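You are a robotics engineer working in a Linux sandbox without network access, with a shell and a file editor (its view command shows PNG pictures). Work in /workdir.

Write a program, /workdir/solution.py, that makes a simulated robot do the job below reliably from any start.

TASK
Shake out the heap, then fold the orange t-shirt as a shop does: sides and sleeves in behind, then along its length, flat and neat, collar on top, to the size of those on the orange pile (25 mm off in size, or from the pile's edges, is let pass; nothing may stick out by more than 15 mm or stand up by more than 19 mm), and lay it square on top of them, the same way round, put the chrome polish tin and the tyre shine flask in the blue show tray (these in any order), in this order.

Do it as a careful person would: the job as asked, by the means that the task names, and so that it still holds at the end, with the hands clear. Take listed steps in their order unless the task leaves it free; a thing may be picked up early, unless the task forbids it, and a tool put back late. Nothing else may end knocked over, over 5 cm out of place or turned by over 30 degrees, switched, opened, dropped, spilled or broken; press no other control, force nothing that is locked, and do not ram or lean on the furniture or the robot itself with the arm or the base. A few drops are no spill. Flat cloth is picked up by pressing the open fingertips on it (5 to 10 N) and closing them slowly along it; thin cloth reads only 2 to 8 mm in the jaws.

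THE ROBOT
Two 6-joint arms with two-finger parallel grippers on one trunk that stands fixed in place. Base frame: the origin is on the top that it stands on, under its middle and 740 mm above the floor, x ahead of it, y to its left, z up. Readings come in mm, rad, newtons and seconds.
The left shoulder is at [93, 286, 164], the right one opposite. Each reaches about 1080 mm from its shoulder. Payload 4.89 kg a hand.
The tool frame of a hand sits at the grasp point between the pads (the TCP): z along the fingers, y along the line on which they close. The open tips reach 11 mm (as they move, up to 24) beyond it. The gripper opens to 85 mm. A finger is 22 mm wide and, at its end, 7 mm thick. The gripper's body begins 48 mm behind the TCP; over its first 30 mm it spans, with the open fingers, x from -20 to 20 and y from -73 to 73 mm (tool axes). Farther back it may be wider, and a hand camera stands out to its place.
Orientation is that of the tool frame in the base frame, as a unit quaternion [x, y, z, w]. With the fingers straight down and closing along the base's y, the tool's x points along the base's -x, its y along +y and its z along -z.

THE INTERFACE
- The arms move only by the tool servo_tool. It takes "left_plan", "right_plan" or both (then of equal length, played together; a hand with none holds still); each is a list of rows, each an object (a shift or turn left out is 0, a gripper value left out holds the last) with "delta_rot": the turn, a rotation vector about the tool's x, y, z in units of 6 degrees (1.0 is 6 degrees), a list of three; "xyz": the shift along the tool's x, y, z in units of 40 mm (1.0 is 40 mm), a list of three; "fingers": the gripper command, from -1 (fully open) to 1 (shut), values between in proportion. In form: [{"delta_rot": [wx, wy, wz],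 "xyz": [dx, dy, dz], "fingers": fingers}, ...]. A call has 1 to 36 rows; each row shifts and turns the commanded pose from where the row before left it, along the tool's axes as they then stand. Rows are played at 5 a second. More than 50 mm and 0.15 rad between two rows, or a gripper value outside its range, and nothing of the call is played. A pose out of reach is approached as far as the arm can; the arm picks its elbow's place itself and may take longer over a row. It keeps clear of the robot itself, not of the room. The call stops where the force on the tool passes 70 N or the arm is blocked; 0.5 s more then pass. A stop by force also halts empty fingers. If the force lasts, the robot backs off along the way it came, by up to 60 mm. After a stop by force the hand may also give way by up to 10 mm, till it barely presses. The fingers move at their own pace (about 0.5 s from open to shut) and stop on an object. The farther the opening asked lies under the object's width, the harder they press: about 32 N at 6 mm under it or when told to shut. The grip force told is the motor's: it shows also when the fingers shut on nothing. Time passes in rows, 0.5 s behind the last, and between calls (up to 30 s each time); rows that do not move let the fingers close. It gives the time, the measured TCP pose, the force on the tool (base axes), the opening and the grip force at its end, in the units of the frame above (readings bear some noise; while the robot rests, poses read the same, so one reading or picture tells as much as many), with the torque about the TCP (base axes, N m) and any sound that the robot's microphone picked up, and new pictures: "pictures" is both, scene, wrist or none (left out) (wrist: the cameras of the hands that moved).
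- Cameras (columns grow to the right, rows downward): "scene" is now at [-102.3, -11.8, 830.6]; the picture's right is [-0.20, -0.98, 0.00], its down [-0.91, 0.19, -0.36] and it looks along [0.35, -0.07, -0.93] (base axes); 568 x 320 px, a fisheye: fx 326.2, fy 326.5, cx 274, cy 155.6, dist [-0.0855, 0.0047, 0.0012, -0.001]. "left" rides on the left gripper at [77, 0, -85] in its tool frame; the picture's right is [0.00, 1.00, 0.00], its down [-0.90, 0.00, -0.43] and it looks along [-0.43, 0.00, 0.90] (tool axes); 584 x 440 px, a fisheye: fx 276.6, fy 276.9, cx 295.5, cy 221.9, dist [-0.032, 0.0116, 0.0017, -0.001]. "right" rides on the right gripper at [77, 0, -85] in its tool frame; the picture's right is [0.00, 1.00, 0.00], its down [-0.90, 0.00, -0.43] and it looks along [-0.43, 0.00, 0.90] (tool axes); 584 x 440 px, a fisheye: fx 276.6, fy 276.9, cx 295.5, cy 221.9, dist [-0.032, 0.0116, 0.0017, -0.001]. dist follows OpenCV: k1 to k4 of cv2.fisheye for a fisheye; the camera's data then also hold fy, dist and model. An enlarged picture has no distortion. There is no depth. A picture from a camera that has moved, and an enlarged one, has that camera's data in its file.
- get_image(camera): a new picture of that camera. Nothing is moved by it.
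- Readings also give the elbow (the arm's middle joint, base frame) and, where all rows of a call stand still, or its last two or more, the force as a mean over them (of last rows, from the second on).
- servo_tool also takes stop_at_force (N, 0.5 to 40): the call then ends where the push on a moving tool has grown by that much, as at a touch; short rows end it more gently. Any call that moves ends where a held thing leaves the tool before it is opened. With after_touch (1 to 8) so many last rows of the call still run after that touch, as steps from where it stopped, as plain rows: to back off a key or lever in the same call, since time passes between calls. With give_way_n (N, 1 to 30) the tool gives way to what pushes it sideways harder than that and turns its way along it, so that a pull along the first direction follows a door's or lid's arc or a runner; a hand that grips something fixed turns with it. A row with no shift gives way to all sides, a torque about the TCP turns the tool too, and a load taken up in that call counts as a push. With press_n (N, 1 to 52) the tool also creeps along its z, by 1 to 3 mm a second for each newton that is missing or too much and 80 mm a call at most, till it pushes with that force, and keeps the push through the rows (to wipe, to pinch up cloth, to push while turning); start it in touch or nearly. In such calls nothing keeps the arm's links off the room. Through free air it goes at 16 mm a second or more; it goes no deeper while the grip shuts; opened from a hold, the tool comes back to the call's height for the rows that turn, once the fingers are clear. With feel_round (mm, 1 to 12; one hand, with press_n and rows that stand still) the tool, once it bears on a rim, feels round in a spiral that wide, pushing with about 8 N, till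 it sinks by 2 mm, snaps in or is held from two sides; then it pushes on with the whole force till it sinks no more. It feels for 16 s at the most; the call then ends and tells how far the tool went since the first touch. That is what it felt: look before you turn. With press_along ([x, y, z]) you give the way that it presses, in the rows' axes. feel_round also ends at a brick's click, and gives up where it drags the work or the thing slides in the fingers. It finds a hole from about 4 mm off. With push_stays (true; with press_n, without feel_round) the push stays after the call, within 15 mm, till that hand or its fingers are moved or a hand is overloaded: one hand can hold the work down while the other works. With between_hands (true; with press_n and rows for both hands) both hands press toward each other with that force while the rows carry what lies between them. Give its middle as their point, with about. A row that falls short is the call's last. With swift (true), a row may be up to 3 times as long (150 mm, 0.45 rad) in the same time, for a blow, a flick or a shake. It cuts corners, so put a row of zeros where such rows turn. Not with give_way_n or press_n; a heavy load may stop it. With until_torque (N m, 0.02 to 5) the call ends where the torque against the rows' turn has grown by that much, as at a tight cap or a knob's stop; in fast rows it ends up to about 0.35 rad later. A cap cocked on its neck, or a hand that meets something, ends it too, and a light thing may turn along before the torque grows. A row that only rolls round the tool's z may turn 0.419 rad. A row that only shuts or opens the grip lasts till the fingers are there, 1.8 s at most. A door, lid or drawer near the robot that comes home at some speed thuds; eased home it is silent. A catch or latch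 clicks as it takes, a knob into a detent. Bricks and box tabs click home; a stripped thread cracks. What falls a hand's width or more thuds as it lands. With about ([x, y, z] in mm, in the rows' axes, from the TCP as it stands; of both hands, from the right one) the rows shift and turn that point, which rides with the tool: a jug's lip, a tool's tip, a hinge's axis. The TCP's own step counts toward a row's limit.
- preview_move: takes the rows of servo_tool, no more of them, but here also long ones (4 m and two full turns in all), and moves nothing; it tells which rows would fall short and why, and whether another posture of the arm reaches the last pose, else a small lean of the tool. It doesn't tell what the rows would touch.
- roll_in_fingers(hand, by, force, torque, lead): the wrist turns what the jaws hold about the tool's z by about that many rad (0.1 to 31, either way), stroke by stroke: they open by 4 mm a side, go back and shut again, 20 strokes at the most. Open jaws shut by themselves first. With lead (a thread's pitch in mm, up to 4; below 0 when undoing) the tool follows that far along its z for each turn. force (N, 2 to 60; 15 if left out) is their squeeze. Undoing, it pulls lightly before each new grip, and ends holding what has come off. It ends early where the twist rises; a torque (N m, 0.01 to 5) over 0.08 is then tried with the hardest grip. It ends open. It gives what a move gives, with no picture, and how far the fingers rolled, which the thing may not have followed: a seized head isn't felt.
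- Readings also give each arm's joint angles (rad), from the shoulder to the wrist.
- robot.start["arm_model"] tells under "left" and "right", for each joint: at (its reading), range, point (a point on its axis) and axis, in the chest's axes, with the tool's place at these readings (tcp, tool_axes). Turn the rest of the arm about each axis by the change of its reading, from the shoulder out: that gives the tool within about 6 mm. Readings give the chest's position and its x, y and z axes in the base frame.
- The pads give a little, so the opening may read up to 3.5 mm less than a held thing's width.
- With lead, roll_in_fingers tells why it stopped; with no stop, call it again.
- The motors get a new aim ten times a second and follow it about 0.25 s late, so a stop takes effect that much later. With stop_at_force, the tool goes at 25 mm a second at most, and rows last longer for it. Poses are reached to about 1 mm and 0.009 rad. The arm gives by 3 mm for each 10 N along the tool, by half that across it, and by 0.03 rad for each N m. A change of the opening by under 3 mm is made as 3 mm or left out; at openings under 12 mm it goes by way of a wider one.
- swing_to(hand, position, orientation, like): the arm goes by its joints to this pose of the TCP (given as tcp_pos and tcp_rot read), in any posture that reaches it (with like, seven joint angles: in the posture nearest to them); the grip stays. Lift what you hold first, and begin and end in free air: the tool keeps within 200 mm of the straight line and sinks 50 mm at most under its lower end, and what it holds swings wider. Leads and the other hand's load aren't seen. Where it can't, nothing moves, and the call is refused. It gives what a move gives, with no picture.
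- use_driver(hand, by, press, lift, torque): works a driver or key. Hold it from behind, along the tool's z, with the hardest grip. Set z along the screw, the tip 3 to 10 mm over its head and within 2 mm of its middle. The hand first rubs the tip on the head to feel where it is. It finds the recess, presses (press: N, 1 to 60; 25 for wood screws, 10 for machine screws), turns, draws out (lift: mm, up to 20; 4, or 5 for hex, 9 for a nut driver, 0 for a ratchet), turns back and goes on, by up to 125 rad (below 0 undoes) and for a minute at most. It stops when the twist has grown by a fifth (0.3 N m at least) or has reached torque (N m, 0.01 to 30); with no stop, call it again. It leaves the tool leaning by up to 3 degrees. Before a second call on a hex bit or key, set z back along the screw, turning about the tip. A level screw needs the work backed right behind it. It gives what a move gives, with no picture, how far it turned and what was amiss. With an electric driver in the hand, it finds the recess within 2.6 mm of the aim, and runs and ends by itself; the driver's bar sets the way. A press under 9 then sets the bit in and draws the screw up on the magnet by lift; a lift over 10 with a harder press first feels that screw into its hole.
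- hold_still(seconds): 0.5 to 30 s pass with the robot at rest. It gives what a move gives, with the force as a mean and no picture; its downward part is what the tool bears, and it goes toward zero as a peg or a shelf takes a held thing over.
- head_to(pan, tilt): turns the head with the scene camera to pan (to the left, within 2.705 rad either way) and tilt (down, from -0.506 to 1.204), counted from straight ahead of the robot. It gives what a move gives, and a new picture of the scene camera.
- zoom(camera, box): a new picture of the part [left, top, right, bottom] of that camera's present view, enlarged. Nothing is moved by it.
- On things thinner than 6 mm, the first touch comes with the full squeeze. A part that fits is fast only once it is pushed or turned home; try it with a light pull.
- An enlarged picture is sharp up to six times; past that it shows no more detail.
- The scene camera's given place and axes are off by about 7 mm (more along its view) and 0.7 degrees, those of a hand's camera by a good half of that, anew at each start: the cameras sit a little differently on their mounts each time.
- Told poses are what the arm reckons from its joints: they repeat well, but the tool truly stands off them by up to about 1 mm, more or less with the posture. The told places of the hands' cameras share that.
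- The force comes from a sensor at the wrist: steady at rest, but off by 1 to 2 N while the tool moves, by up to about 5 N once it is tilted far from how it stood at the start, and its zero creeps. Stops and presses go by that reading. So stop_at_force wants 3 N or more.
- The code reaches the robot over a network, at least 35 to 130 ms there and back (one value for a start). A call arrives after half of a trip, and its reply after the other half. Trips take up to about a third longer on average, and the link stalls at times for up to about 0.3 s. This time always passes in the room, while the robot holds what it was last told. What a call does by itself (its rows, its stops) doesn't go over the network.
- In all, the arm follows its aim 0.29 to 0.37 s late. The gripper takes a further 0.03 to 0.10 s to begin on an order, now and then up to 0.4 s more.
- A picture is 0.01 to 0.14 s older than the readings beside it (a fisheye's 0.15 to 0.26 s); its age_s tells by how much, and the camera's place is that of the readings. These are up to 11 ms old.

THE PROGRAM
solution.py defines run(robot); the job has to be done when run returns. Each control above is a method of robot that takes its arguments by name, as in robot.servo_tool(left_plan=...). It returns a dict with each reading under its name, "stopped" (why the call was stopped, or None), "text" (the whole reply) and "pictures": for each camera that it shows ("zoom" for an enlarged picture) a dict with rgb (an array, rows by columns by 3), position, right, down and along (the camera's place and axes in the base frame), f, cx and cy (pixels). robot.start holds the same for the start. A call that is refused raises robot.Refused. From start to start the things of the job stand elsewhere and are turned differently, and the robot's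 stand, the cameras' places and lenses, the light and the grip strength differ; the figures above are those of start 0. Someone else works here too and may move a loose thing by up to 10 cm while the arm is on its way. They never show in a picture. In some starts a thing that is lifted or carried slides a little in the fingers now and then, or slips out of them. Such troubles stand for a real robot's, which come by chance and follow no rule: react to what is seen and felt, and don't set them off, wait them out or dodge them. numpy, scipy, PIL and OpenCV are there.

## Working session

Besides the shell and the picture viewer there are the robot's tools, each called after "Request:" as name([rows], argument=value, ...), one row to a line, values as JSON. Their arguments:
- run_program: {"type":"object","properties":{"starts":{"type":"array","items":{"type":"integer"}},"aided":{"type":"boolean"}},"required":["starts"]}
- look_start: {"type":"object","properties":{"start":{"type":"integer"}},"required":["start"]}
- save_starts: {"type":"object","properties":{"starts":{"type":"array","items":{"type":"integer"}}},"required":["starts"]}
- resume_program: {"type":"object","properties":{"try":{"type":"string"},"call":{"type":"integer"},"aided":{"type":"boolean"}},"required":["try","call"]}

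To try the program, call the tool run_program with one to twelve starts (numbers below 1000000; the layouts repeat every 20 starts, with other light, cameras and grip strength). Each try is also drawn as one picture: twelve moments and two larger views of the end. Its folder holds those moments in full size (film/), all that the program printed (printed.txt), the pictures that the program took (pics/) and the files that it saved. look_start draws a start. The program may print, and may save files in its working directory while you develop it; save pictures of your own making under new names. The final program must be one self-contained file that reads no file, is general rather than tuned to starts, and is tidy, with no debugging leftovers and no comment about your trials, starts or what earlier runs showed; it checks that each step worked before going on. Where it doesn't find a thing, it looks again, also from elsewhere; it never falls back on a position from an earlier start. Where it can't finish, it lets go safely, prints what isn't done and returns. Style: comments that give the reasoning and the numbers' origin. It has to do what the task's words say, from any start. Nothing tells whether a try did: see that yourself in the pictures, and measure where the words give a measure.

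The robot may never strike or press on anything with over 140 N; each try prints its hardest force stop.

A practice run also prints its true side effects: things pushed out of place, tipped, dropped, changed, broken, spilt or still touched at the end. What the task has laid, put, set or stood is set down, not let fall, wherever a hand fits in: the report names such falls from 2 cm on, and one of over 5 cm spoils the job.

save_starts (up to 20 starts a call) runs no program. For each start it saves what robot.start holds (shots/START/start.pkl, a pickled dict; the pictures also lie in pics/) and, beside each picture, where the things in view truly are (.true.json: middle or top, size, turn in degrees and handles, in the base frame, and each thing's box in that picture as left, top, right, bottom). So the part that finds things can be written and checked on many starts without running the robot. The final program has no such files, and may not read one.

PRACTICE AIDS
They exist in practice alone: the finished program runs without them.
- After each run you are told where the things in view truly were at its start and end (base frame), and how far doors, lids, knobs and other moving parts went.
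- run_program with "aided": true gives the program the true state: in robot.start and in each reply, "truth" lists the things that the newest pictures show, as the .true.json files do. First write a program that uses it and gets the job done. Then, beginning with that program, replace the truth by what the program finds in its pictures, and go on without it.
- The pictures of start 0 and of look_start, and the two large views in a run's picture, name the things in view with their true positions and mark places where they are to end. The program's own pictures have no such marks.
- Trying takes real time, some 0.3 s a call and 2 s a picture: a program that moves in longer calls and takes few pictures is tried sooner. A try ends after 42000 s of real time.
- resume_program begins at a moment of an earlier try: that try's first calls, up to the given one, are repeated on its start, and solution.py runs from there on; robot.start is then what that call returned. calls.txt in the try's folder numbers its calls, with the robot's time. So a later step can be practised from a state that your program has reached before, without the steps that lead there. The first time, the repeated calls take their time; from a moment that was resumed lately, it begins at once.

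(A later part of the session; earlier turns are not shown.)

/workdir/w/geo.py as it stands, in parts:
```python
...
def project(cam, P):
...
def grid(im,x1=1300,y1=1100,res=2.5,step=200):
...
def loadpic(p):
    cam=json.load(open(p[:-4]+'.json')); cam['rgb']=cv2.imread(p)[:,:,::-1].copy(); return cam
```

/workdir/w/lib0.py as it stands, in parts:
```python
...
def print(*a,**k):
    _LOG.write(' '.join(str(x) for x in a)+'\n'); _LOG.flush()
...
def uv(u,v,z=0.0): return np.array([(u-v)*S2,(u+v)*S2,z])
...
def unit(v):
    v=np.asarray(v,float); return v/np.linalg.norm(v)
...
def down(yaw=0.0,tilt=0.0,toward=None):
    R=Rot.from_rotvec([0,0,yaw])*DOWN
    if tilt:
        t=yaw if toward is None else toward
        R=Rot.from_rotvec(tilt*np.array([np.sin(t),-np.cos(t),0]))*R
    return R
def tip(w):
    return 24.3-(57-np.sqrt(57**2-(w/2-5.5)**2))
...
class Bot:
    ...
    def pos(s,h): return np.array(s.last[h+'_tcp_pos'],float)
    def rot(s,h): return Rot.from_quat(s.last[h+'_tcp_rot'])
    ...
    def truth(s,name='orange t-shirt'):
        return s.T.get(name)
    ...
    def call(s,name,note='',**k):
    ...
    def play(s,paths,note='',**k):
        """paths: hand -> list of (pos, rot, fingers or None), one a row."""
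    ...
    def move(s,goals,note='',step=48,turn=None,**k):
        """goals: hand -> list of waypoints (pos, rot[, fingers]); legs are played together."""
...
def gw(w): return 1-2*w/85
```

View /workdir/w/t.png

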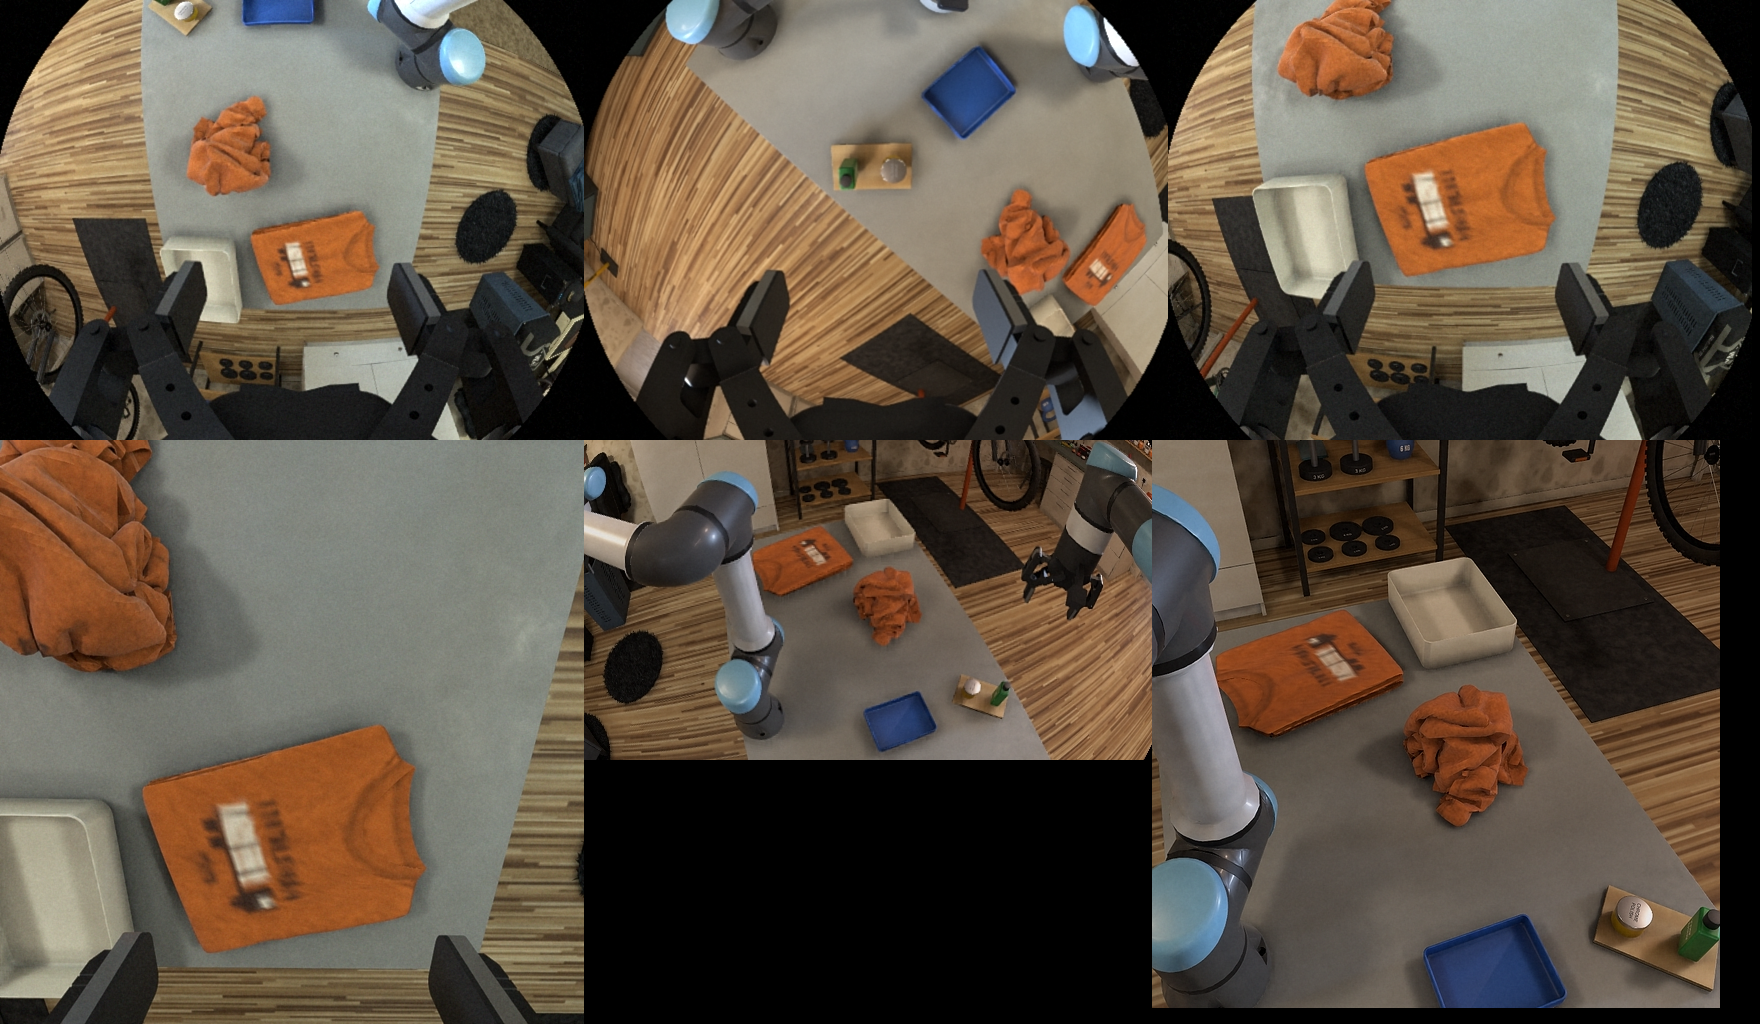

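```bash
cd /workdir/w; cat >> geo.py <<'EOF'
S2=np.sqrt(.5)
def uvmap(cam,u0=0,u1=1150,v0=-600,v1=400,res=2.5,z=0):
    us=np.arange(u1,u0,-res); vs=np.arange(v1,v0,-res)
    U,V=np.meshgrid(us,vs,indexing='ij')
    p=project(cam,np.stack([(U-V)*S2,(U+V)*S2,U*0+z],-1)).astype(np.float32)
    return cv2.remap(cam['rgb'],p[...,0],p[...,1],cv2.INTER_LINEAR)
def tile(a,cols):
    h=max(x.shape[0] for x in a); w=max(x.shape[1] for x in a); rows=(len(a)+cols-1)//cols
    W=np.zeros((rows*h,cols*w,3),np.uint8)
    for i,x in enumerate(a): W[i//cols*h:i//cols*h+x.shape[0],i%cols*w:i%cols*w+x.shape[1]]=x
    return W
def label(im,t):
    im=np.ascontiguousarray(im); cv2.putText(im,str(t),(30,30),0,0.6,(0,255,0),2); return im
EOF
python3 -c "
from geo import *
a=[]
for s in [0,1,2,3,5,6,9,10,13,16,17,18]:
    d=f'../runs/004_start{s}/pics/'
    L=uvmap(loadpic(d+'001_left.png')); R=uvmap(loadpic(d+'001_right.png'))
    k=int((1150-330)/2.5); L[k:]=R[k:]
    a.append(label(grid(L,1150,400,2.5,200)[:,:,::-1],s))
cv2.imwrite('t.png',tile(a,4))
"
```

```text
(no output)
```

View /workdir/w/t.png

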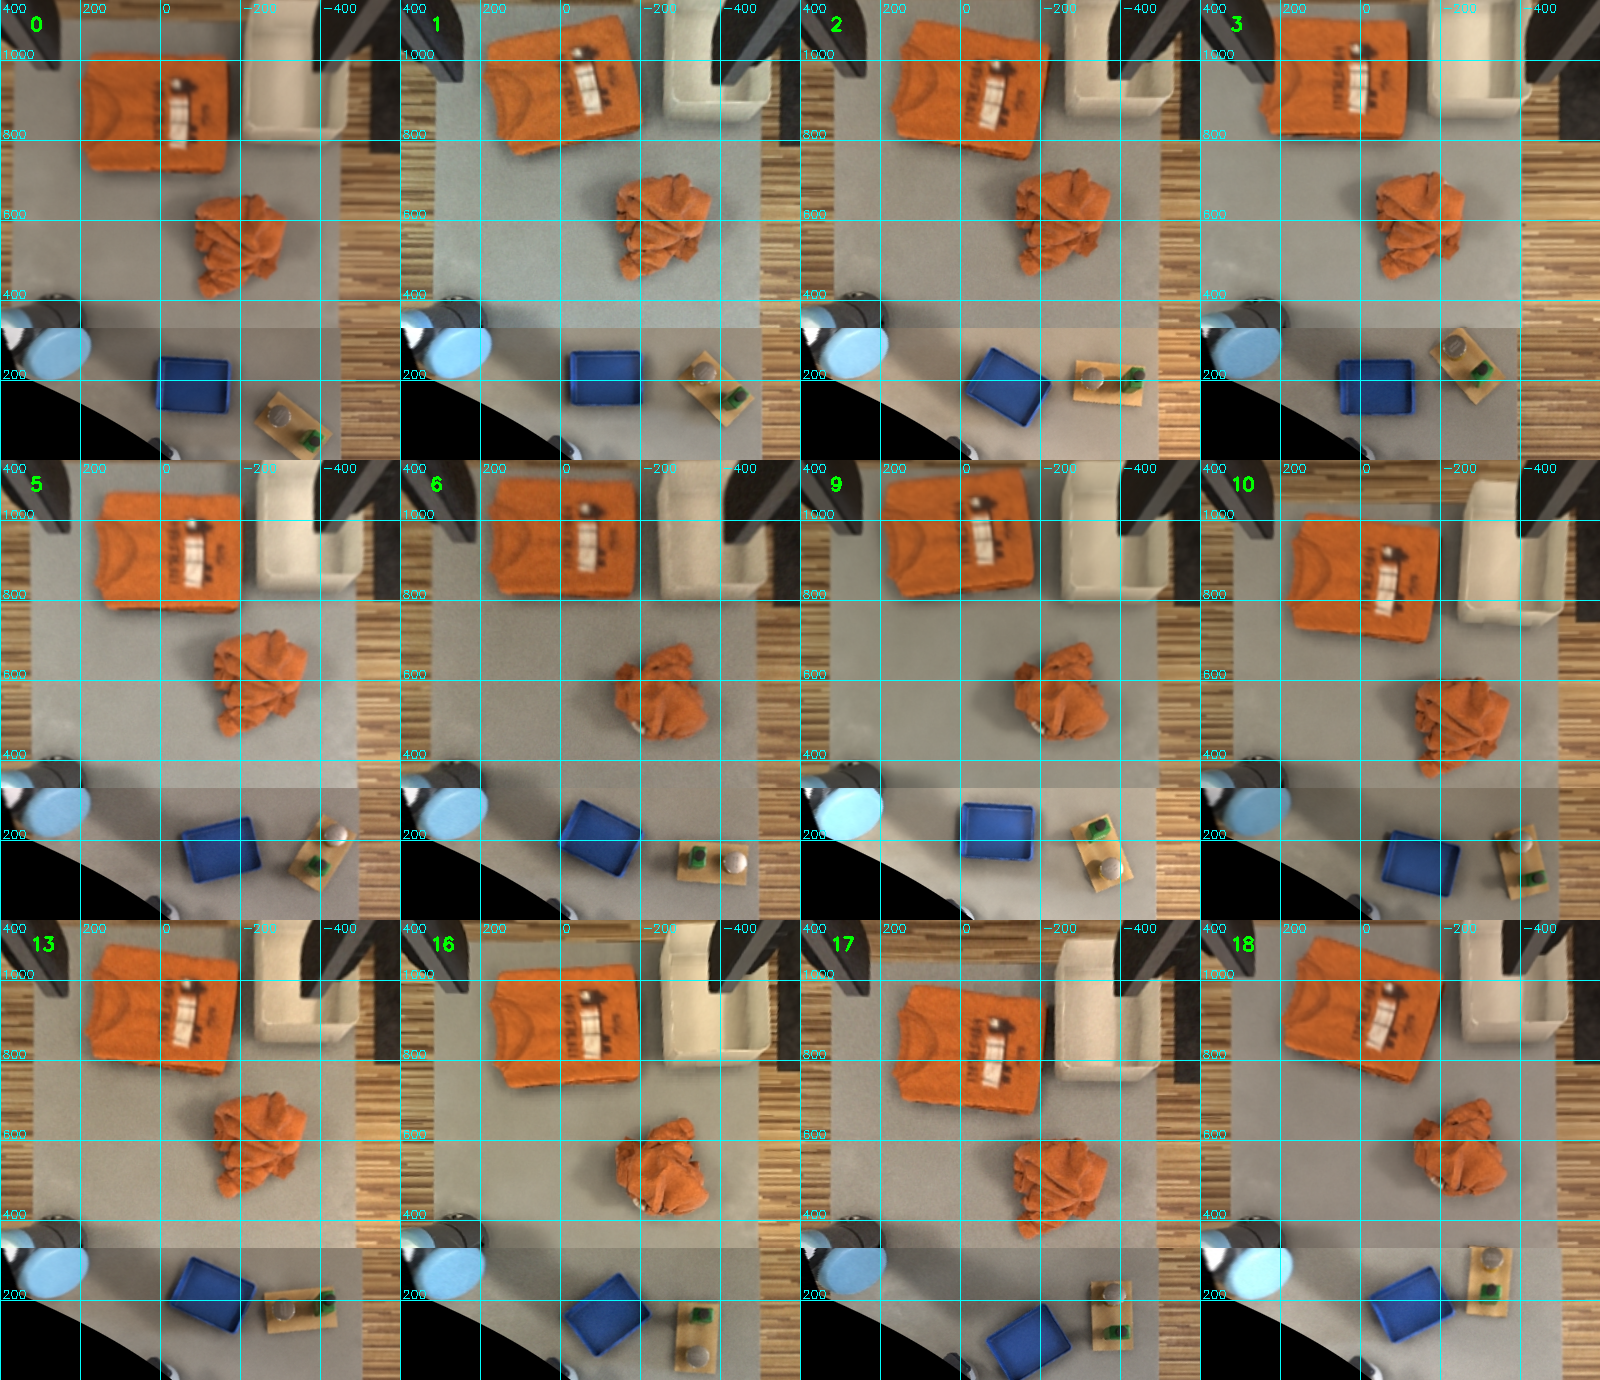

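```bash
cd /workdir; cat >> w/lib0.py <<'EOF'
BASE={'left':np.array([60.,420,0]),'right':np.array([60.,-420,0])}
def azim(h,p):
    d=np.asarray(p)[:2]-BASE[h][:2]; return np.arctan2(d[1],d[0])
def aim(h,p,tilt,extra=0.0):
    return down(azim(h,p)+extra,np.radians(tilt))
def which(robot):
    p=np.round(robot.start['left_tcp_pos'][:2]); return STARTS[int(np.argmin([np.linalg.norm(p-np.array(q)) for q in STARTPOS]))]
def pinch(b,h,p,R,w=50,z0=8,force=7,note='pinch'):
    p=np.array(p,float)
    b.move({h:(np.array([p[0],p[1],tip(w)+z0+70]),R,gw(w))},note+' over',step=130)
    b.move({h:(np.array([p[0],p[1],tip(w)+z0]),R)},note+' down',step=35)
    P,R=b.pos(h),b.rot(h)
    rows=[(P,R,None)]*3+[(P,R,gw(w*(1-i/3))) for i in (1,2,3)]
    return b.play({h:rows},note+' shut',press_n=force,pictures='wrist')
def shut(b,h,g=1,**k):
    return b.play({h:[(b.pos(h),b.rot(h),g)]},'fingers',**k)
def corners(b):
    return np.array(b.truth()['own_corners'])
EOF
python3 - <<'EOF' >> w/lib0.py
import pickle
P=[[round(x) for x in pickle.load(open(f'shots/{i}/start.pkl','rb'))['left_tcp_pos'][:2]] for i in range(20)]
print('STARTS=list(range(20))\nSTARTPOS=',P)
EOF
tail -2 w/lib0.py
cat > w/e2.py <<'EOF'
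def hang_left(b,z=1000):
    P=uv(520,-170,z)
    p=b.pos('left')
    look=uv(120,-330,330)
    b.move({'left':[(p+[0,0,150],b.rot('left')),(uv(520,-170,550),aim('left',P,30)),(P,aim('left',P,88))],
            'right':[(look,down(np.radians(20),np.radians(75)))]},'hang',step=70)
    b.call('head_to',pan=0.45,tilt=0.45)
    b.call('get_image',camera='right')
def air_grab(b,h,T,tilt=65,deep=12,note='air'):
    R=aim(h,T,tilt); z=R.apply([0,0,1])
    b.move({h:(T-z*130,R,-1)},note+' before',step=110,pictures='wrist')
    b.move({h:(T+z*deep,R)},note+' in',step=45,pictures='wrist')
    shut(b,h,pictures='both')
def stretch(b,c,d,span,z,top=1000,tl=20,tr=20):
    d=unit(d)
    def goal(s): 
        L=c+d*s/2+[0,0,z]; R=c-d*s/2+[0,0,z]
        return {'left':(L,down(np.radians(-20),np.radians(tl),np.radians(-20))),'right':(R,down(np.radians(60),np.radians(tr),np.radians(60)))}
    b.move(goal(span),'spread',step=70,pictures='scene')
    for i in range(6):
        s=np.linalg.norm(b.pos('left')-b.pos('right'))
        f=(np.array(b.last['right_contact_force'])-b.last['left_contact_force'])@d/2
        print('span',s,'pull',f)
        if f>2.5 or s>top: break
        b.move(goal(s+(70 if f<1.0 else 25)),'wider',step=20,pictures='scene')
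def run(robot):
    b=Bot(robot); n=which(robot); print('start',n)
    for th in robot.start['truth']: b.T[th['name']]=th
    C=corners(b); c=np.array(b.truth()['centre'])
    if n in (1,2,6,9):
        t=C[2]+unit((c-C[2])*[1,1,0])*18
        a=np.arctan2(*(c-C[2])[1::-1]); a=(a+np.pi/2)%np.pi-np.pi/2
        pinch(b,'left',t,down(a),w=70,z0=20)
    else:
        p=c+([-60,-30,0] if n==5 else [50,-70,0])
        pinch(b,'left',p,down(0),w=85,z0=45,force=5)
    hang_left(b)
    C=corners(b)
    mid=uv(480,-170)
    if n in (1,6):
        T=C[3]; air_grab(b,'right',T,75)
        stretch(b,mid,[0.35,1,0],560,780,tl=70,tr=70)
    else:
        T=C[np.argmin(C[:,2])]+[0,0,25]; air_grab(b,'right',T,65)
        if n in (2,9):
            stretch(b,mid,[0.35,1,0],700,720,tl=70,tr=70)
        else:
            shut(b,'left',-1,pictures='scene')
            P=uv(440,-250,920)
            b.move({'left':[(uv(640,150,800),aim('left',uv(640,150),60)),(uv(650,170,330),down(np.radians(-50),np.radians(60)))],'right':[(uv(440,-250,500),aim('right',P,65)),(P,aim('right',P,88))]},'hang right',step=70,pictures='both')
            b.call('hold_still',seconds=1); b.call('get_image',camera='scene'); b.call('get_image',camera='left')
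            return
    b.call('zoom',camera='scene',box=[130,10,430,310])
    L,R=b.pos('left'),b.pos('right'); s=np.linalg.norm(L-R); d=unit(L-R); nrm=np.array([d[1],-d[0],0])
    if n in (1,6):
        # lay it down along the table, hem first
        c0=uv(520,-100); du=uv(1,0); s=s-10
        def g(v,z,t): 
            L=uv(520+s/2,v,z); R=uv(520-s/2,v,z)
            return (L,aim('left',L,t)),(R,aim('right',R,t))
        way=[g(-380,720,70),g(-380,560,40),g(-200,380,20),g(80,130,0)] if n==1 else [g(60,720,70),g(60,560,40),g(-150,380,20),g(-400,160,0)]
        b.move({'left':[w[0] for w in way],'right':[w[1] for w in way]},'lay',step=48,pictures='both')
        b.play({h:[(b.pos(h),b.rot(h),-1)] for h in('left','right')},'open')
        b.move({'left':(np.array([430,230,620.]),down(np.pi/4)),'right':(np.array([330,-230,500.]),down(0))},'survey',step=120,pictures='both')
        b.call('zoom',camera='left',box=[146,0,446,300])
        b.call('hold_still',seconds=1);b.call('hold_still',seconds=1)
EOF
cat w/lib0.py w/e2.py > solution.py; python3 -c "import ast;ast.parse(open('solution.py').read())"
```

```text
STARTS=list(range(20))
STARTPOS= [[523, 396], [624, 342], [548, 304], [461, 524], [495, 264], [552, 251], [520, 293], [537, 335], [575, 407], [482, 287], [529, 187], [610, 331], [543, 307], [570, 378], [497, 261], [501, 252], [502, 250], [540, 152], [526, 390], [571, 359]]
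```

Request:
run_program(starts=[1,2,5,6,9,18], aided=true)

```text
start 1: the program ran to its end; ended at 39 s after 20 calls; force stops 0; side effects: none; picture: runs/005_start1/film.png
truly, at the start (base frame, mm): orange t-shirt middle [590.0, 262.0, 44.0], its own corners (two of the hem, then the upper outer ends) [[518.0, 323.0, 4.0], [611.0, 268.0, 2.0], [444.0, 230.0, 12.0], [583.0, 353.0, 1.0]], the middle of its top edge [645.0, 162.0, 5.0], 12% lying open; chrome polish tin middle [396.0, -99.0, 28.0], turned -179.0 degrees; meet tray top [226.0, 59.0, 4.0], turned 45.0 degrees; tyre shine flask middle [397.0, -189.0, 62.0], turned -179.0 degrees; polish board middle [396.0, -144.0, 5.0], turned -179.0 degrees; folded orange t-shirt middle [649.0, 654.0, 29.0], turned 59.0 degrees
truly, at the end (base frame, mm): orange t-shirt middle [403.0, 340.0, 14.0], its own corners (two of the hem, then the upper outer ends) [[438.0, -31.0, 7.0], [784.0, 269.0, 2.0], [539.0, 663.0, 49.0], [80.0, 204.0, 13.0]], the middle of its top edge [326.0, 432.0, 2.0], 68% lying open; chrome polish tin middle [396.0, -99.0, 28.0], turned -179.0 degrees; meet tray top [226.0, 59.0, 4.0], turned 45.0 degrees; tyre shine flask middle [397.0, -189.0, 62.0], turned -179.0 degrees

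start 2: the program ran to its end; ended at 24 s after 12 calls; force stops 0; side effects: meet tee is still touched; picture: runs/005_start2/film.png
truly, at the start (base frame, mm): orange t-shirt middle [590.0, 262.0, 44.0], its own corners (two of the hem, then the upper outer ends) [[518.0, 323.0, 4.0], [611.0, 268.0, 2.0], [444.0, 230.0, 12.0], [583.0, 353.0, 1.0]], the middle of its top edge [645.0, 162.0, 5.0], 12% lying open; chrome polish tin middle [373.0, -91.0, 28.0], turned -140.0 degrees; meet tray top [221.0, 37.0, 4.0], turned 14.0 degrees; tyre shine flask middle [431.0, -160.0, 62.0], turned -140.0 degrees; polish board middle [402.0, -125.0, 5.0], turned -140.0 degrees
truly, at the end (base frame, mm): orange t-shirt middle [473.0, 218.0, 604.0], its own corners (two of the hem, then the upper outer ends) [[328.0, -150.0, 692.0], [462.0, 150.0, 451.0], [597.0, 580.0, 698.0], [414.0, 77.0, 322.0]], the middle of its top edge [560.0, 388.0, 429.0], 12% lying open; chrome polish tin middle [373.0, -91.0, 28.0], turned -140.0 degrees; meet tray top [221.0, 37.0, 4.0], turned 14.0 degrees; tyre shine flask middle [431.0, -160.0, 62.0], turned -140.0 degrees

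start 5: the program ran to its end; ended at 31 s after 14 calls; force stops 0; side effects: meet tee is still touched; picture: runs/005_start5/film.png
truly, at the start (base frame, mm): orange t-shirt middle [590.0, 262.0, 44.0], its own corners (two of the hem, then the upper outer ends) [[518.0, 323.0, 4.0], [611.0, 268.0, 2.0], [444.0, 230.0, 12.0], [583.0, 353.0, 1.0]], the middle of its top edge [645.0, 162.0, 5.0], 12% lying open; chrome polish tin middle [451.0, -154.0, 28.0], turned 103.0 degrees; meet tray top [237.0, 10.0, 4.0], turned 59.0 degrees; tyre shine flask middle [363.0, -175.0, 62.0], turned 103.0 degrees; polish board middle [407.0, -164.0, 5.0], turned 103.0 degrees
truly, at the end (base frame, mm): orange t-shirt middle [600.0, 278.0, 160.0], its own corners (two of the hem, then the upper outer ends) [[646.0, 294.0, 81.0], [681.0, 140.0, 2.0], [511.0, 285.0, 4.0], [547.0, 253.0, 526.0]], the middle of its top edge [532.0, 235.0, 165.0], 15% lying open; chrome polish tin middle [451.0, -154.0, 28.0], turned 103.0 degrees; meet tray top [237.0, 10.0, 4.0], turned 59.0 degrees; tyre shine flask middle [363.0, -175.0, 62.0], turned 103.0 degrees

start 6: the program ran to its end; ended at 36 s after 20 calls; force stops 0; side effects: none; picture: runs/005_start6/film.png
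truly, at the start (base frame, mm): orange t-shirt middle [570.0, 218.0, 44.0], its own corners (two of the hem, then the upper outer ends) [[642.0, 158.0, 4.0], [549.0, 213.0, 2.0], [715.0, 250.0, 12.0], [576.0, 128.0, 1.0]], the middle of its top edge [515.0, 318.0, 5.0], 12% lying open; chrome polish tin middle [407.0, -196.0, 28.0], turned 41.0 degrees; meet tray top [224.0, 68.0, 4.0], turned 18.0 degrees; tyre shine flask middle [348.0, -128.0, 62.0], turned 41.0 degrees; polish board middle [378.0, -162.0, 5.0], turned 41.0 degrees
truly, at the end (base frame, mm): orange t-shirt middle [273.0, 312.0, 28.0], its own corners (two of the hem, then the upper outer ends) [[159.0, 88.0, 23.0], [196.0, 166.0, 2.0], [470.0, 507.0, 14.0], [322.0, 184.0, 1.0]], the middle of its top edge [266.0, 313.0, 3.0], 21% lying open; chrome polish tin middle [407.0, -196.0, 28.0], turned 41.0 degrees; meet tray top [224.0, 68.0, 4.0], turned 18.0 degrees; tyre shine flask middle [348.0, -128.0, 62.0], turned 41.0 degrees

start 9: the program ran to its end; ended at 29 s after 12 calls; force stops 0; side effects: meet tee is still touched; picture: runs/005_start9/film.png
truly, at the start (base frame, mm): orange t-shirt middle [570.0, 218.0, 44.0], its own corners (two of the hem, then the upper outer ends) [[642.0, 158.0, 4.0], [549.0, 213.0, 2.0], [715.0, 250.0, 12.0], [576.0, 128.0, 1.0]], the middle of its top edge [515.0, 318.0, 5.0], 12% lying open; chrome polish tin middle [365.0, -172.0, 28.0], turned -23.0 degrees; meet tray top [238.0, 81.0, 4.0], turned 42.0 degrees; tyre shine flask middle [400.0, -89.0, 62.0], turned -23.0 degrees; polish board middle [383.0, -130.0, 5.0], turned -23.0 degrees
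truly, at the end (base frame, mm): orange t-shirt middle [478.0, 213.0, 596.0], its own corners (two of the hem, then the upper outer ends) [[332.0, -146.0, 692.0], [466.0, 122.0, 475.0], [608.0, 573.0, 732.0], [421.0, 69.0, 307.0]], the middle of its top edge [562.0, 390.0, 421.0], 14% lying open; chrome polish tin middle [365.0, -172.0, 28.0], turned -23.0 degrees; meet tray top [238.0, 81.0, 4.0], turned 42.0 degrees; tyre shine flask middle [400.0, -89.0, 62.0], turned -23.0 degrees

start 18: the program ran to its end; ended at 31 s after 14 calls; force stops 0; side effects: meet tee is still touched; picture: runs/005_start18/film.png
truly, at the start (base frame, mm): orange t-shirt middle [570.0, 218.0, 44.0], its own corners (two of the hem, then the upper outer ends) [[642.0, 158.0, 4.0], [549.0, 213.0, 2.0], [715.0, 250.0, 12.0], [576.0, 128.0, 1.0]], the middle of its top edge [515.0, 318.0, 5.0], 12% lying open; chrome polish tin middle [434.0, -20.0, 28.0], turned 130.0 degrees; meet tray top [225.0, 40.0, 4.0], turned 72.0 degrees; tyre shine flask middle [365.0, -78.0, 62.0], turned 130.0 degrees; polish board middle [400.0, -49.0, 5.0], turned 130.0 degrees; folded orange t-shirt middle [650.0, 645.0, 29.0], turned 28.0 degrees; folded orange t-shirt middle [658.0, 643.0, 10.0], turned 26.0 degrees
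truly, at the end (base frame, mm): orange t-shirt middle [492.0, 183.0, 475.0], its own corners (two of the hem, then the upper outer ends) [[471.0, 121.0, 302.0], [525.0, 162.0, 170.0], [529.0, 263.0, 467.0], [435.0, 199.0, 519.0]], the middle of its top edge [503.0, 214.0, 496.0], 12% lying open; chrome polish tin middle [434.0, -20.0, 28.0], turned 130.0 degrees; meet tray top [225.0, 40.0, 4.0], turned 72.0 degrees; tyre shine flask middle [365.0, -78.0, 62.0], turned 130.0 degrees
```

```bash
cd /workdir; cat > w/show.py <<'EOF'
import sys,glob,os
sys.path.insert(0,'/workdir/w')
from geo import *
# show.py run_dir pattern... -> w/t.png
d=sys.argv[1]; a=[]
sc=float(os.environ.get('SC',1)); cols=int(os.environ.get('COLS',3))
for pat in sys.argv[2:]:
    for f in sorted(glob.glob(f'/workdir/runs/{d}/{pat}')):
        im=cv2.imread(f); im=cv2.resize(im,None,fx=sc,fy=sc,interpolation=cv2.INTER_AREA)
        cv2.putText(im,f.split('/')[3][:12]+' '+os.path.basename(f)[:-4],(4,14),0,0.45,(0,255,0),1); a.append(im)
cv2.imwrite('/workdir/w/t.png',tile(a,cols))
EOF
cut -c1-190 runs/005_start1/log.txt; python3 w/show.py 005_start1 'pics/0[0-2][1-9]_*.png' 'pics/0[12]0_*.png'; ls runs/005_start1/pics/*.png | xargs -n1 basename | tr '\n' ' '
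```

```text
start 1
  1 servo_tool pinch over     wall   1.6 t=1.4 L[461 234 106] w70.5 F[1.1, 0.2, 0.0] R[ 541 -146  347] w85.3 F[-0.1, -0.1, 0.4] 
      T [[518.0, 323.0, 4.0], [611.0, 268.0, 2.0], [444.0, 230.0, 12.0], [583.0, 353.0, 1.0]] [645.0, 162.0, 5.0] 0.12 144.0
  2 servo_tool pinch down     wall  14.7 t=2.5 L[461 233  36] w70.5 F[0.0, 0.9, 1.0] R[ 542 -146  347] w85.3 F[0.1, 0.0, 0.2] 
      T [[518.0, 323.0, 4.0], [611.0, 268.0, 2.0], [444.0, 229.0, 11.0], [583.0, 353.0, 1.0]] [645.0, 162.0, 5.0] 0.12 144.0
  3 servo_tool pinch shut     wall 144.9 t=6.2 L[462 233  29] w4.4 F[1.0, 0.3, 5.4] R[ 542 -146  347] w85.3 F[-0.1, 0.0, 0.2] 
      T [[518.0, 323.0, 4.0], [611.0, 268.0, 2.0], [445.0, 229.0, 13.0], [583.0, 353.0, 1.0]] [645.0, 162.0, 5.0] 0.11 144.0
  4 servo_tool hang           wall 165.6 t=10.6 L[497 246 998] w3.9 F[0.5, 1.2, 0.3] R[ 319 -148  330] w85.3 F[2.0, 2.9, -0.4] 
      T [[623.0, 256.0, 275.0], [507.0, 195.0, 493.0], [511.0, 240.0, 981.0], [442.0, 201.0, 352.0]] [538.0, 315.0, 672.0] 0.09 1020.0
  5 head_to                   wall  47.9 t=11.8 L[497 246 997] w3.9 F[0.7, 1.3, 0.5] R[ 318 -148  330] w85.3 F[1.9, 2.8, -0.6] 
      T [[601.0, 280.0, 274.0], [516.0, 183.0, 494.0], [511.0, 240.0, 980.0], [478.0, 164.0, 349.0]] [509.0, 314.0, 671.0] 0.08 1020.0
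  6 get_image                 wall   5.8 t=None L[497 246 997] w3.9 F[0.7, 1.3, 0.5] R[ 318 -148  330] w85.3 F[1.9, 2.8, -0.6] 
      T [[599.0, 281.0, 274.0], [517.0, 179.0, 494.0], [511.0, 240.0, 980.0], [478.0, 163.0, 349.0]] [508.0, 311.0, 671.0] 0.08 1020.0
  7 servo_tool air before     wall  53.8 t=13.2 L[498 246 997] w3.9 F[0.5, 0.5, 0.5] R[405  61 383] w85.3 F[1.3, 1.4, -0.9] 
      T [[602.0, 258.0, 272.0], [496.0, 184.0, 495.0], [512.0, 240.0, 980.0], [462.0, 173.0, 349.0]] [520.0, 315.0, 671.0] 0.08 1019.0
  8 servo_tool air in         wall  57.1 t=14.7 L[497 246 997] w3.9 F[-0.1, 0.7, 0.7] R[484 173 347] w85.3 F[1.8, 1.3, 0.0] 
      T [[595.0, 263.0, 272.0], [499.0, 177.0, 496.0], [512.0, 241.0, 980.0], [468.0, 168.0, 349.0]] [513.0, 312.0, 670.0] 0.08 1019.0
  9 servo_tool fingers        wall 237.5 t=20.5 L[497 246 997] w3.9 F[0.6, 0.2, 0.5] R[484 173 346] w2.3 F[2.0, 1.0, -0.2] 
      T [[593.0, 258.0, 272.0], [489.0, 180.0, 496.0], [512.0, 240.0, 980.0], [468.0, 156.0, 349.0]] [514.0, 312.0, 670.0] 0.07 1019.0
 10 servo_tool spread         wall 109.3 t=22.9 L[551 484 780] w3.9 F[0.8, 0.1, 0.4] R[368 -46 781] w2.3 F[1.9, 1.3, -1.1] 
      T [[392.0, -30.0, 296.0], [510.0, 408.0, 275.0], [561.0, 480.0, 759.0], [354.0, -64.0, 786.0]] [476.0, 199.0, 599.0] 0.16 812.0
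span 560.19933952121 pull 0.7480077474200688
 11 servo_tool wider          wall  50.9 t=24.1 L[564 516 780] w3.9 F[0.2, -0.4, 0.3] R[356 -78 779] w2.3 F[2.2, 1.7, -0.8] 
      T [[399.0, -25.0, 303.0], [549.0, 412.0, 286.0], [573.0, 512.0, 759.0], [341.0, -95.0, 784.0]] [468.0, 207.0, 634.0] 0.13 808.0
span 628.8555955066314 pull 1.3214016989124244
 12 servo_tool wider          wall  35.2 t=24.9 L[568 527 780] w3.9 F[0.1, -1.2, 1.0] R[352 -89 780] w2.3 F[2.5, 2.1, -1.0] 
      T [[401.0, -22.0, 310.0], [559.0, 412.0, 293.0], [577.0, 524.0, 759.0], [337.0, -107.0, 785.0]] [474.0, 207.0, 646.0] 0.11 811.0
span 653.0937222175695 pull 1.953786797677656
 13 servo_tool wider          wall  39.5 t=25.9 L[572 539 780] w3.9 F[0.4, -1.9, 0.3] R[ 348 -101  780] w2.3 F[3.1, 3.4, -1.1] 
      T [[403.0, -18.0, 318.0], [559.0, 415.0, 301.0], [581.0, 536.0, 759.0], [333.0, -119.0, 788.0]] [467.0, 212.0, 661.0] 0.11 811.0
span 678.1954511790831 pull 2.947197717752889
 14 zoom                      wall   6.0 t=None L[572 539 780] w3.9 F[0.4, -1.9, 0.3] R[ 348 -101  780] w2.3 F[3.1, 3.4, -1.1] 
      T [[401.0, -17.0, 318.0], [558.0, 414.0, 302.0], [581.0, 536.0, 759.0], [333.0, -119.0, 788.0]] [469.0, 212.0, 662.0] 0.11 811.0
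 15 servo_tool lay            wall 224.1 t=32.0 L[546 660 130] w3.9 F[-1.8, -1.7, -0.1] R[ 74 183 128] w2.9 F[2.0, 1.1, -0.1] 
      T [[438.0, -31.0, 7.0], [785.0, 268.0, 2.0], [530.0, 652.0, 114.0], [70.0, 188.0, 153.0]] [329.0, 421.0, 4.0] 0.65 167.0
 16 servo_tool open           wall  48.2 t=33.5 L[546 660 130] w85.3 F[-0.2, -0.4, 0.3] R[ 74 183 128] w85.3 F[0.1, 0.5, 0.6] 
      T [[438.0, -31.0, 7.0], [784.0, 269.0, 2.0], [539.0, 663.0, 49.0], [80.0, 204.0, 13.0]] [326.0, 432.0, 2.0] 0.68 71.0
 17 servo_tool survey         wall   6.1 t=35.6 L[432 228 619] w85.3 F[0.2, 0.8, 0.0] R[ 329 -230  501] w85.3 F[-0.1, 0.5, 0.1] 
      T [[438.0, -31.0, 7.0], [784.0, 269.0, 2.0], [539.0, 663.0, 49.0], [80.0, 204.0, 13.0]] [326.0, 432.0, 2.0] 0.68 71.0
 18 zoom                      wall   1.5 t=None L[432 228 619] w85.3 F[0.2, 0.8, 0.0] R[ 329 -230  501] w85.3 F[-0.1, 0.5, 0.1] 
      T [[438.0, -31.0, 7.0], [784.0, 269.0, 2.0], [539.0, 663.0, 49.0], [80.0, 204.0, 13.0]] [326.0, 432.0, 2.0] 0.68 71.0
 19 hold_still                wall   1.3 t=37.3 L[432 228 619] w85.3 F[0.3, 0.5, -0.3] R[ 329 -230  501] w85.3 F[-0.2, 0.7, -0.1] 
      T [[438.0, -31.0, 7.0], [784.0, 269.0, 2.0], [539.0, 663.0, 49.0], [80.0, 204.0, 13.0]] [326.0, 432.0, 2.0] 0.68 71.0
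 20 hold_still                wall   1.3 t=38.9 L[432 228 619] w85.3 F[0.5, 0.5, -0.2] R[ 329 -230  501] w85.3 F[0.0, 0.2, 0.2] 
      T [[438.0, -31.0, 7.0], [784.0, 269.0, 2.0], [539.0, 663.0, 49.0], [80.0, 204.0, 13.0]] [326.0, 432.0, 2.0] 0.68 71.0
000_left.png 000_right.png 000_scene.png 003_left.png 006_scene.png 007_right.png 008_right.png 009_right.png 010_right.png 010_scene.png 011_scene.png 012_scene.png 013_scene.png 014_scene.png 015_zoom.png 016_left.png 016_right.png 016_scene.png 018_left.png 018_right.png 018_scene.png 019_zoom.png 
```

```bash
cd /workdir; python3 w/show.py 005_start1 pics/006_scene.png pics/007_right.png pics/010_scene.png pics/015_zoom.png pics/018_left.png pics/019_zoom.png; cp w/t.png w/t1.png; python3 w/show.py 005_start2 'pics/00[67]*.png' 'pics/01[0-9]_zoom.png' 'film/11*.png' 'pics/00[89]_right.png';  grep -v "^      T" runs/005_start5/log.txt | cut -c1-150 | tail -12
```

```text
  4 servo_tool hang           wall 284.6 t=15.4 L[493 250 998] w9.2 F[0.2, -3.1, -4.3] R[ 318 -149  331] w85.1 F[2.7, -1.5, 0.0] 
  5 head_to                   wall  81.0 t=16.9 L[493 250 998] w9.2 F[0.1, -2.8, -4.0] R[ 318 -149  331] w85.1 F[2.4, -1.7, 0.2] 
  6 get_image                 wall   5.2 t=None L[493 250 998] w9.2 F[0.1, -2.8, -4.0] R[ 318 -149  331] w85.1 F[2.4, -1.7, 0.2] 
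  7 servo_tool air before     wall  98.0 t=18.6 L[494 251 997] w9.2 F[-0.3, -3.1, -3.5] R[516 204 639] w85.1 F[2.9, -2.7, -1.0] 
  8 servo_tool air in         wall  77.9 t=20.1 L[494 251 997] w9.2 F[0.4, -2.9, -3.9] R[591 308 581] w85.1 F[2.6, -2.8, -0.6] 
  9 servo_tool fingers        wall 264.7 t=25.9 L[494 250 997] w9.2 F[0.3, -3.2, -3.5] R[591 308 580] w2.3 F[3.0, -2.6, -1.1] 
 10 servo_tool fingers        wall  43.8 t=27.2 L[494 250 997] w84.8 F[0.0, -2.9, -2.3] R[591 308 580] w2.3 F[3.5, -2.4, -1.1] 
 11 servo_tool hang right     wall  57.7 t=29.6 L[426 395 904] w84.8 F[-1.1, -1.7, -4.7] R[539 221 540] w2.3 F[2.9, -2.2, -1.5] 
      ! left hand out of reach, approached as far as the arm can: row 3 (row 3: the arm can't take that pose from this posture; short by 12.0 mm and 0
 12 hold_still                wall  31.6 t=31.1 L[426 394 904] w84.8 F[-0.9, -1.3, -4.4] R[539 221 540] w2.3 F[3.1, -1.7, -1.2] 
 13 get_image                 wall   3.8 t=None L[426 394 904] w84.8 F[-0.9, -1.3, -4.4] R[539 221 540] w2.3 F[3.1, -1.7, -1.2] 
 14 get_image                 wall   2.4 t=None L[426 394 904] w84.8 F[-0.9, -1.3, -4.4] R[539 221 540] w2.3 F[3.1, -1.7, -1.2] 
```

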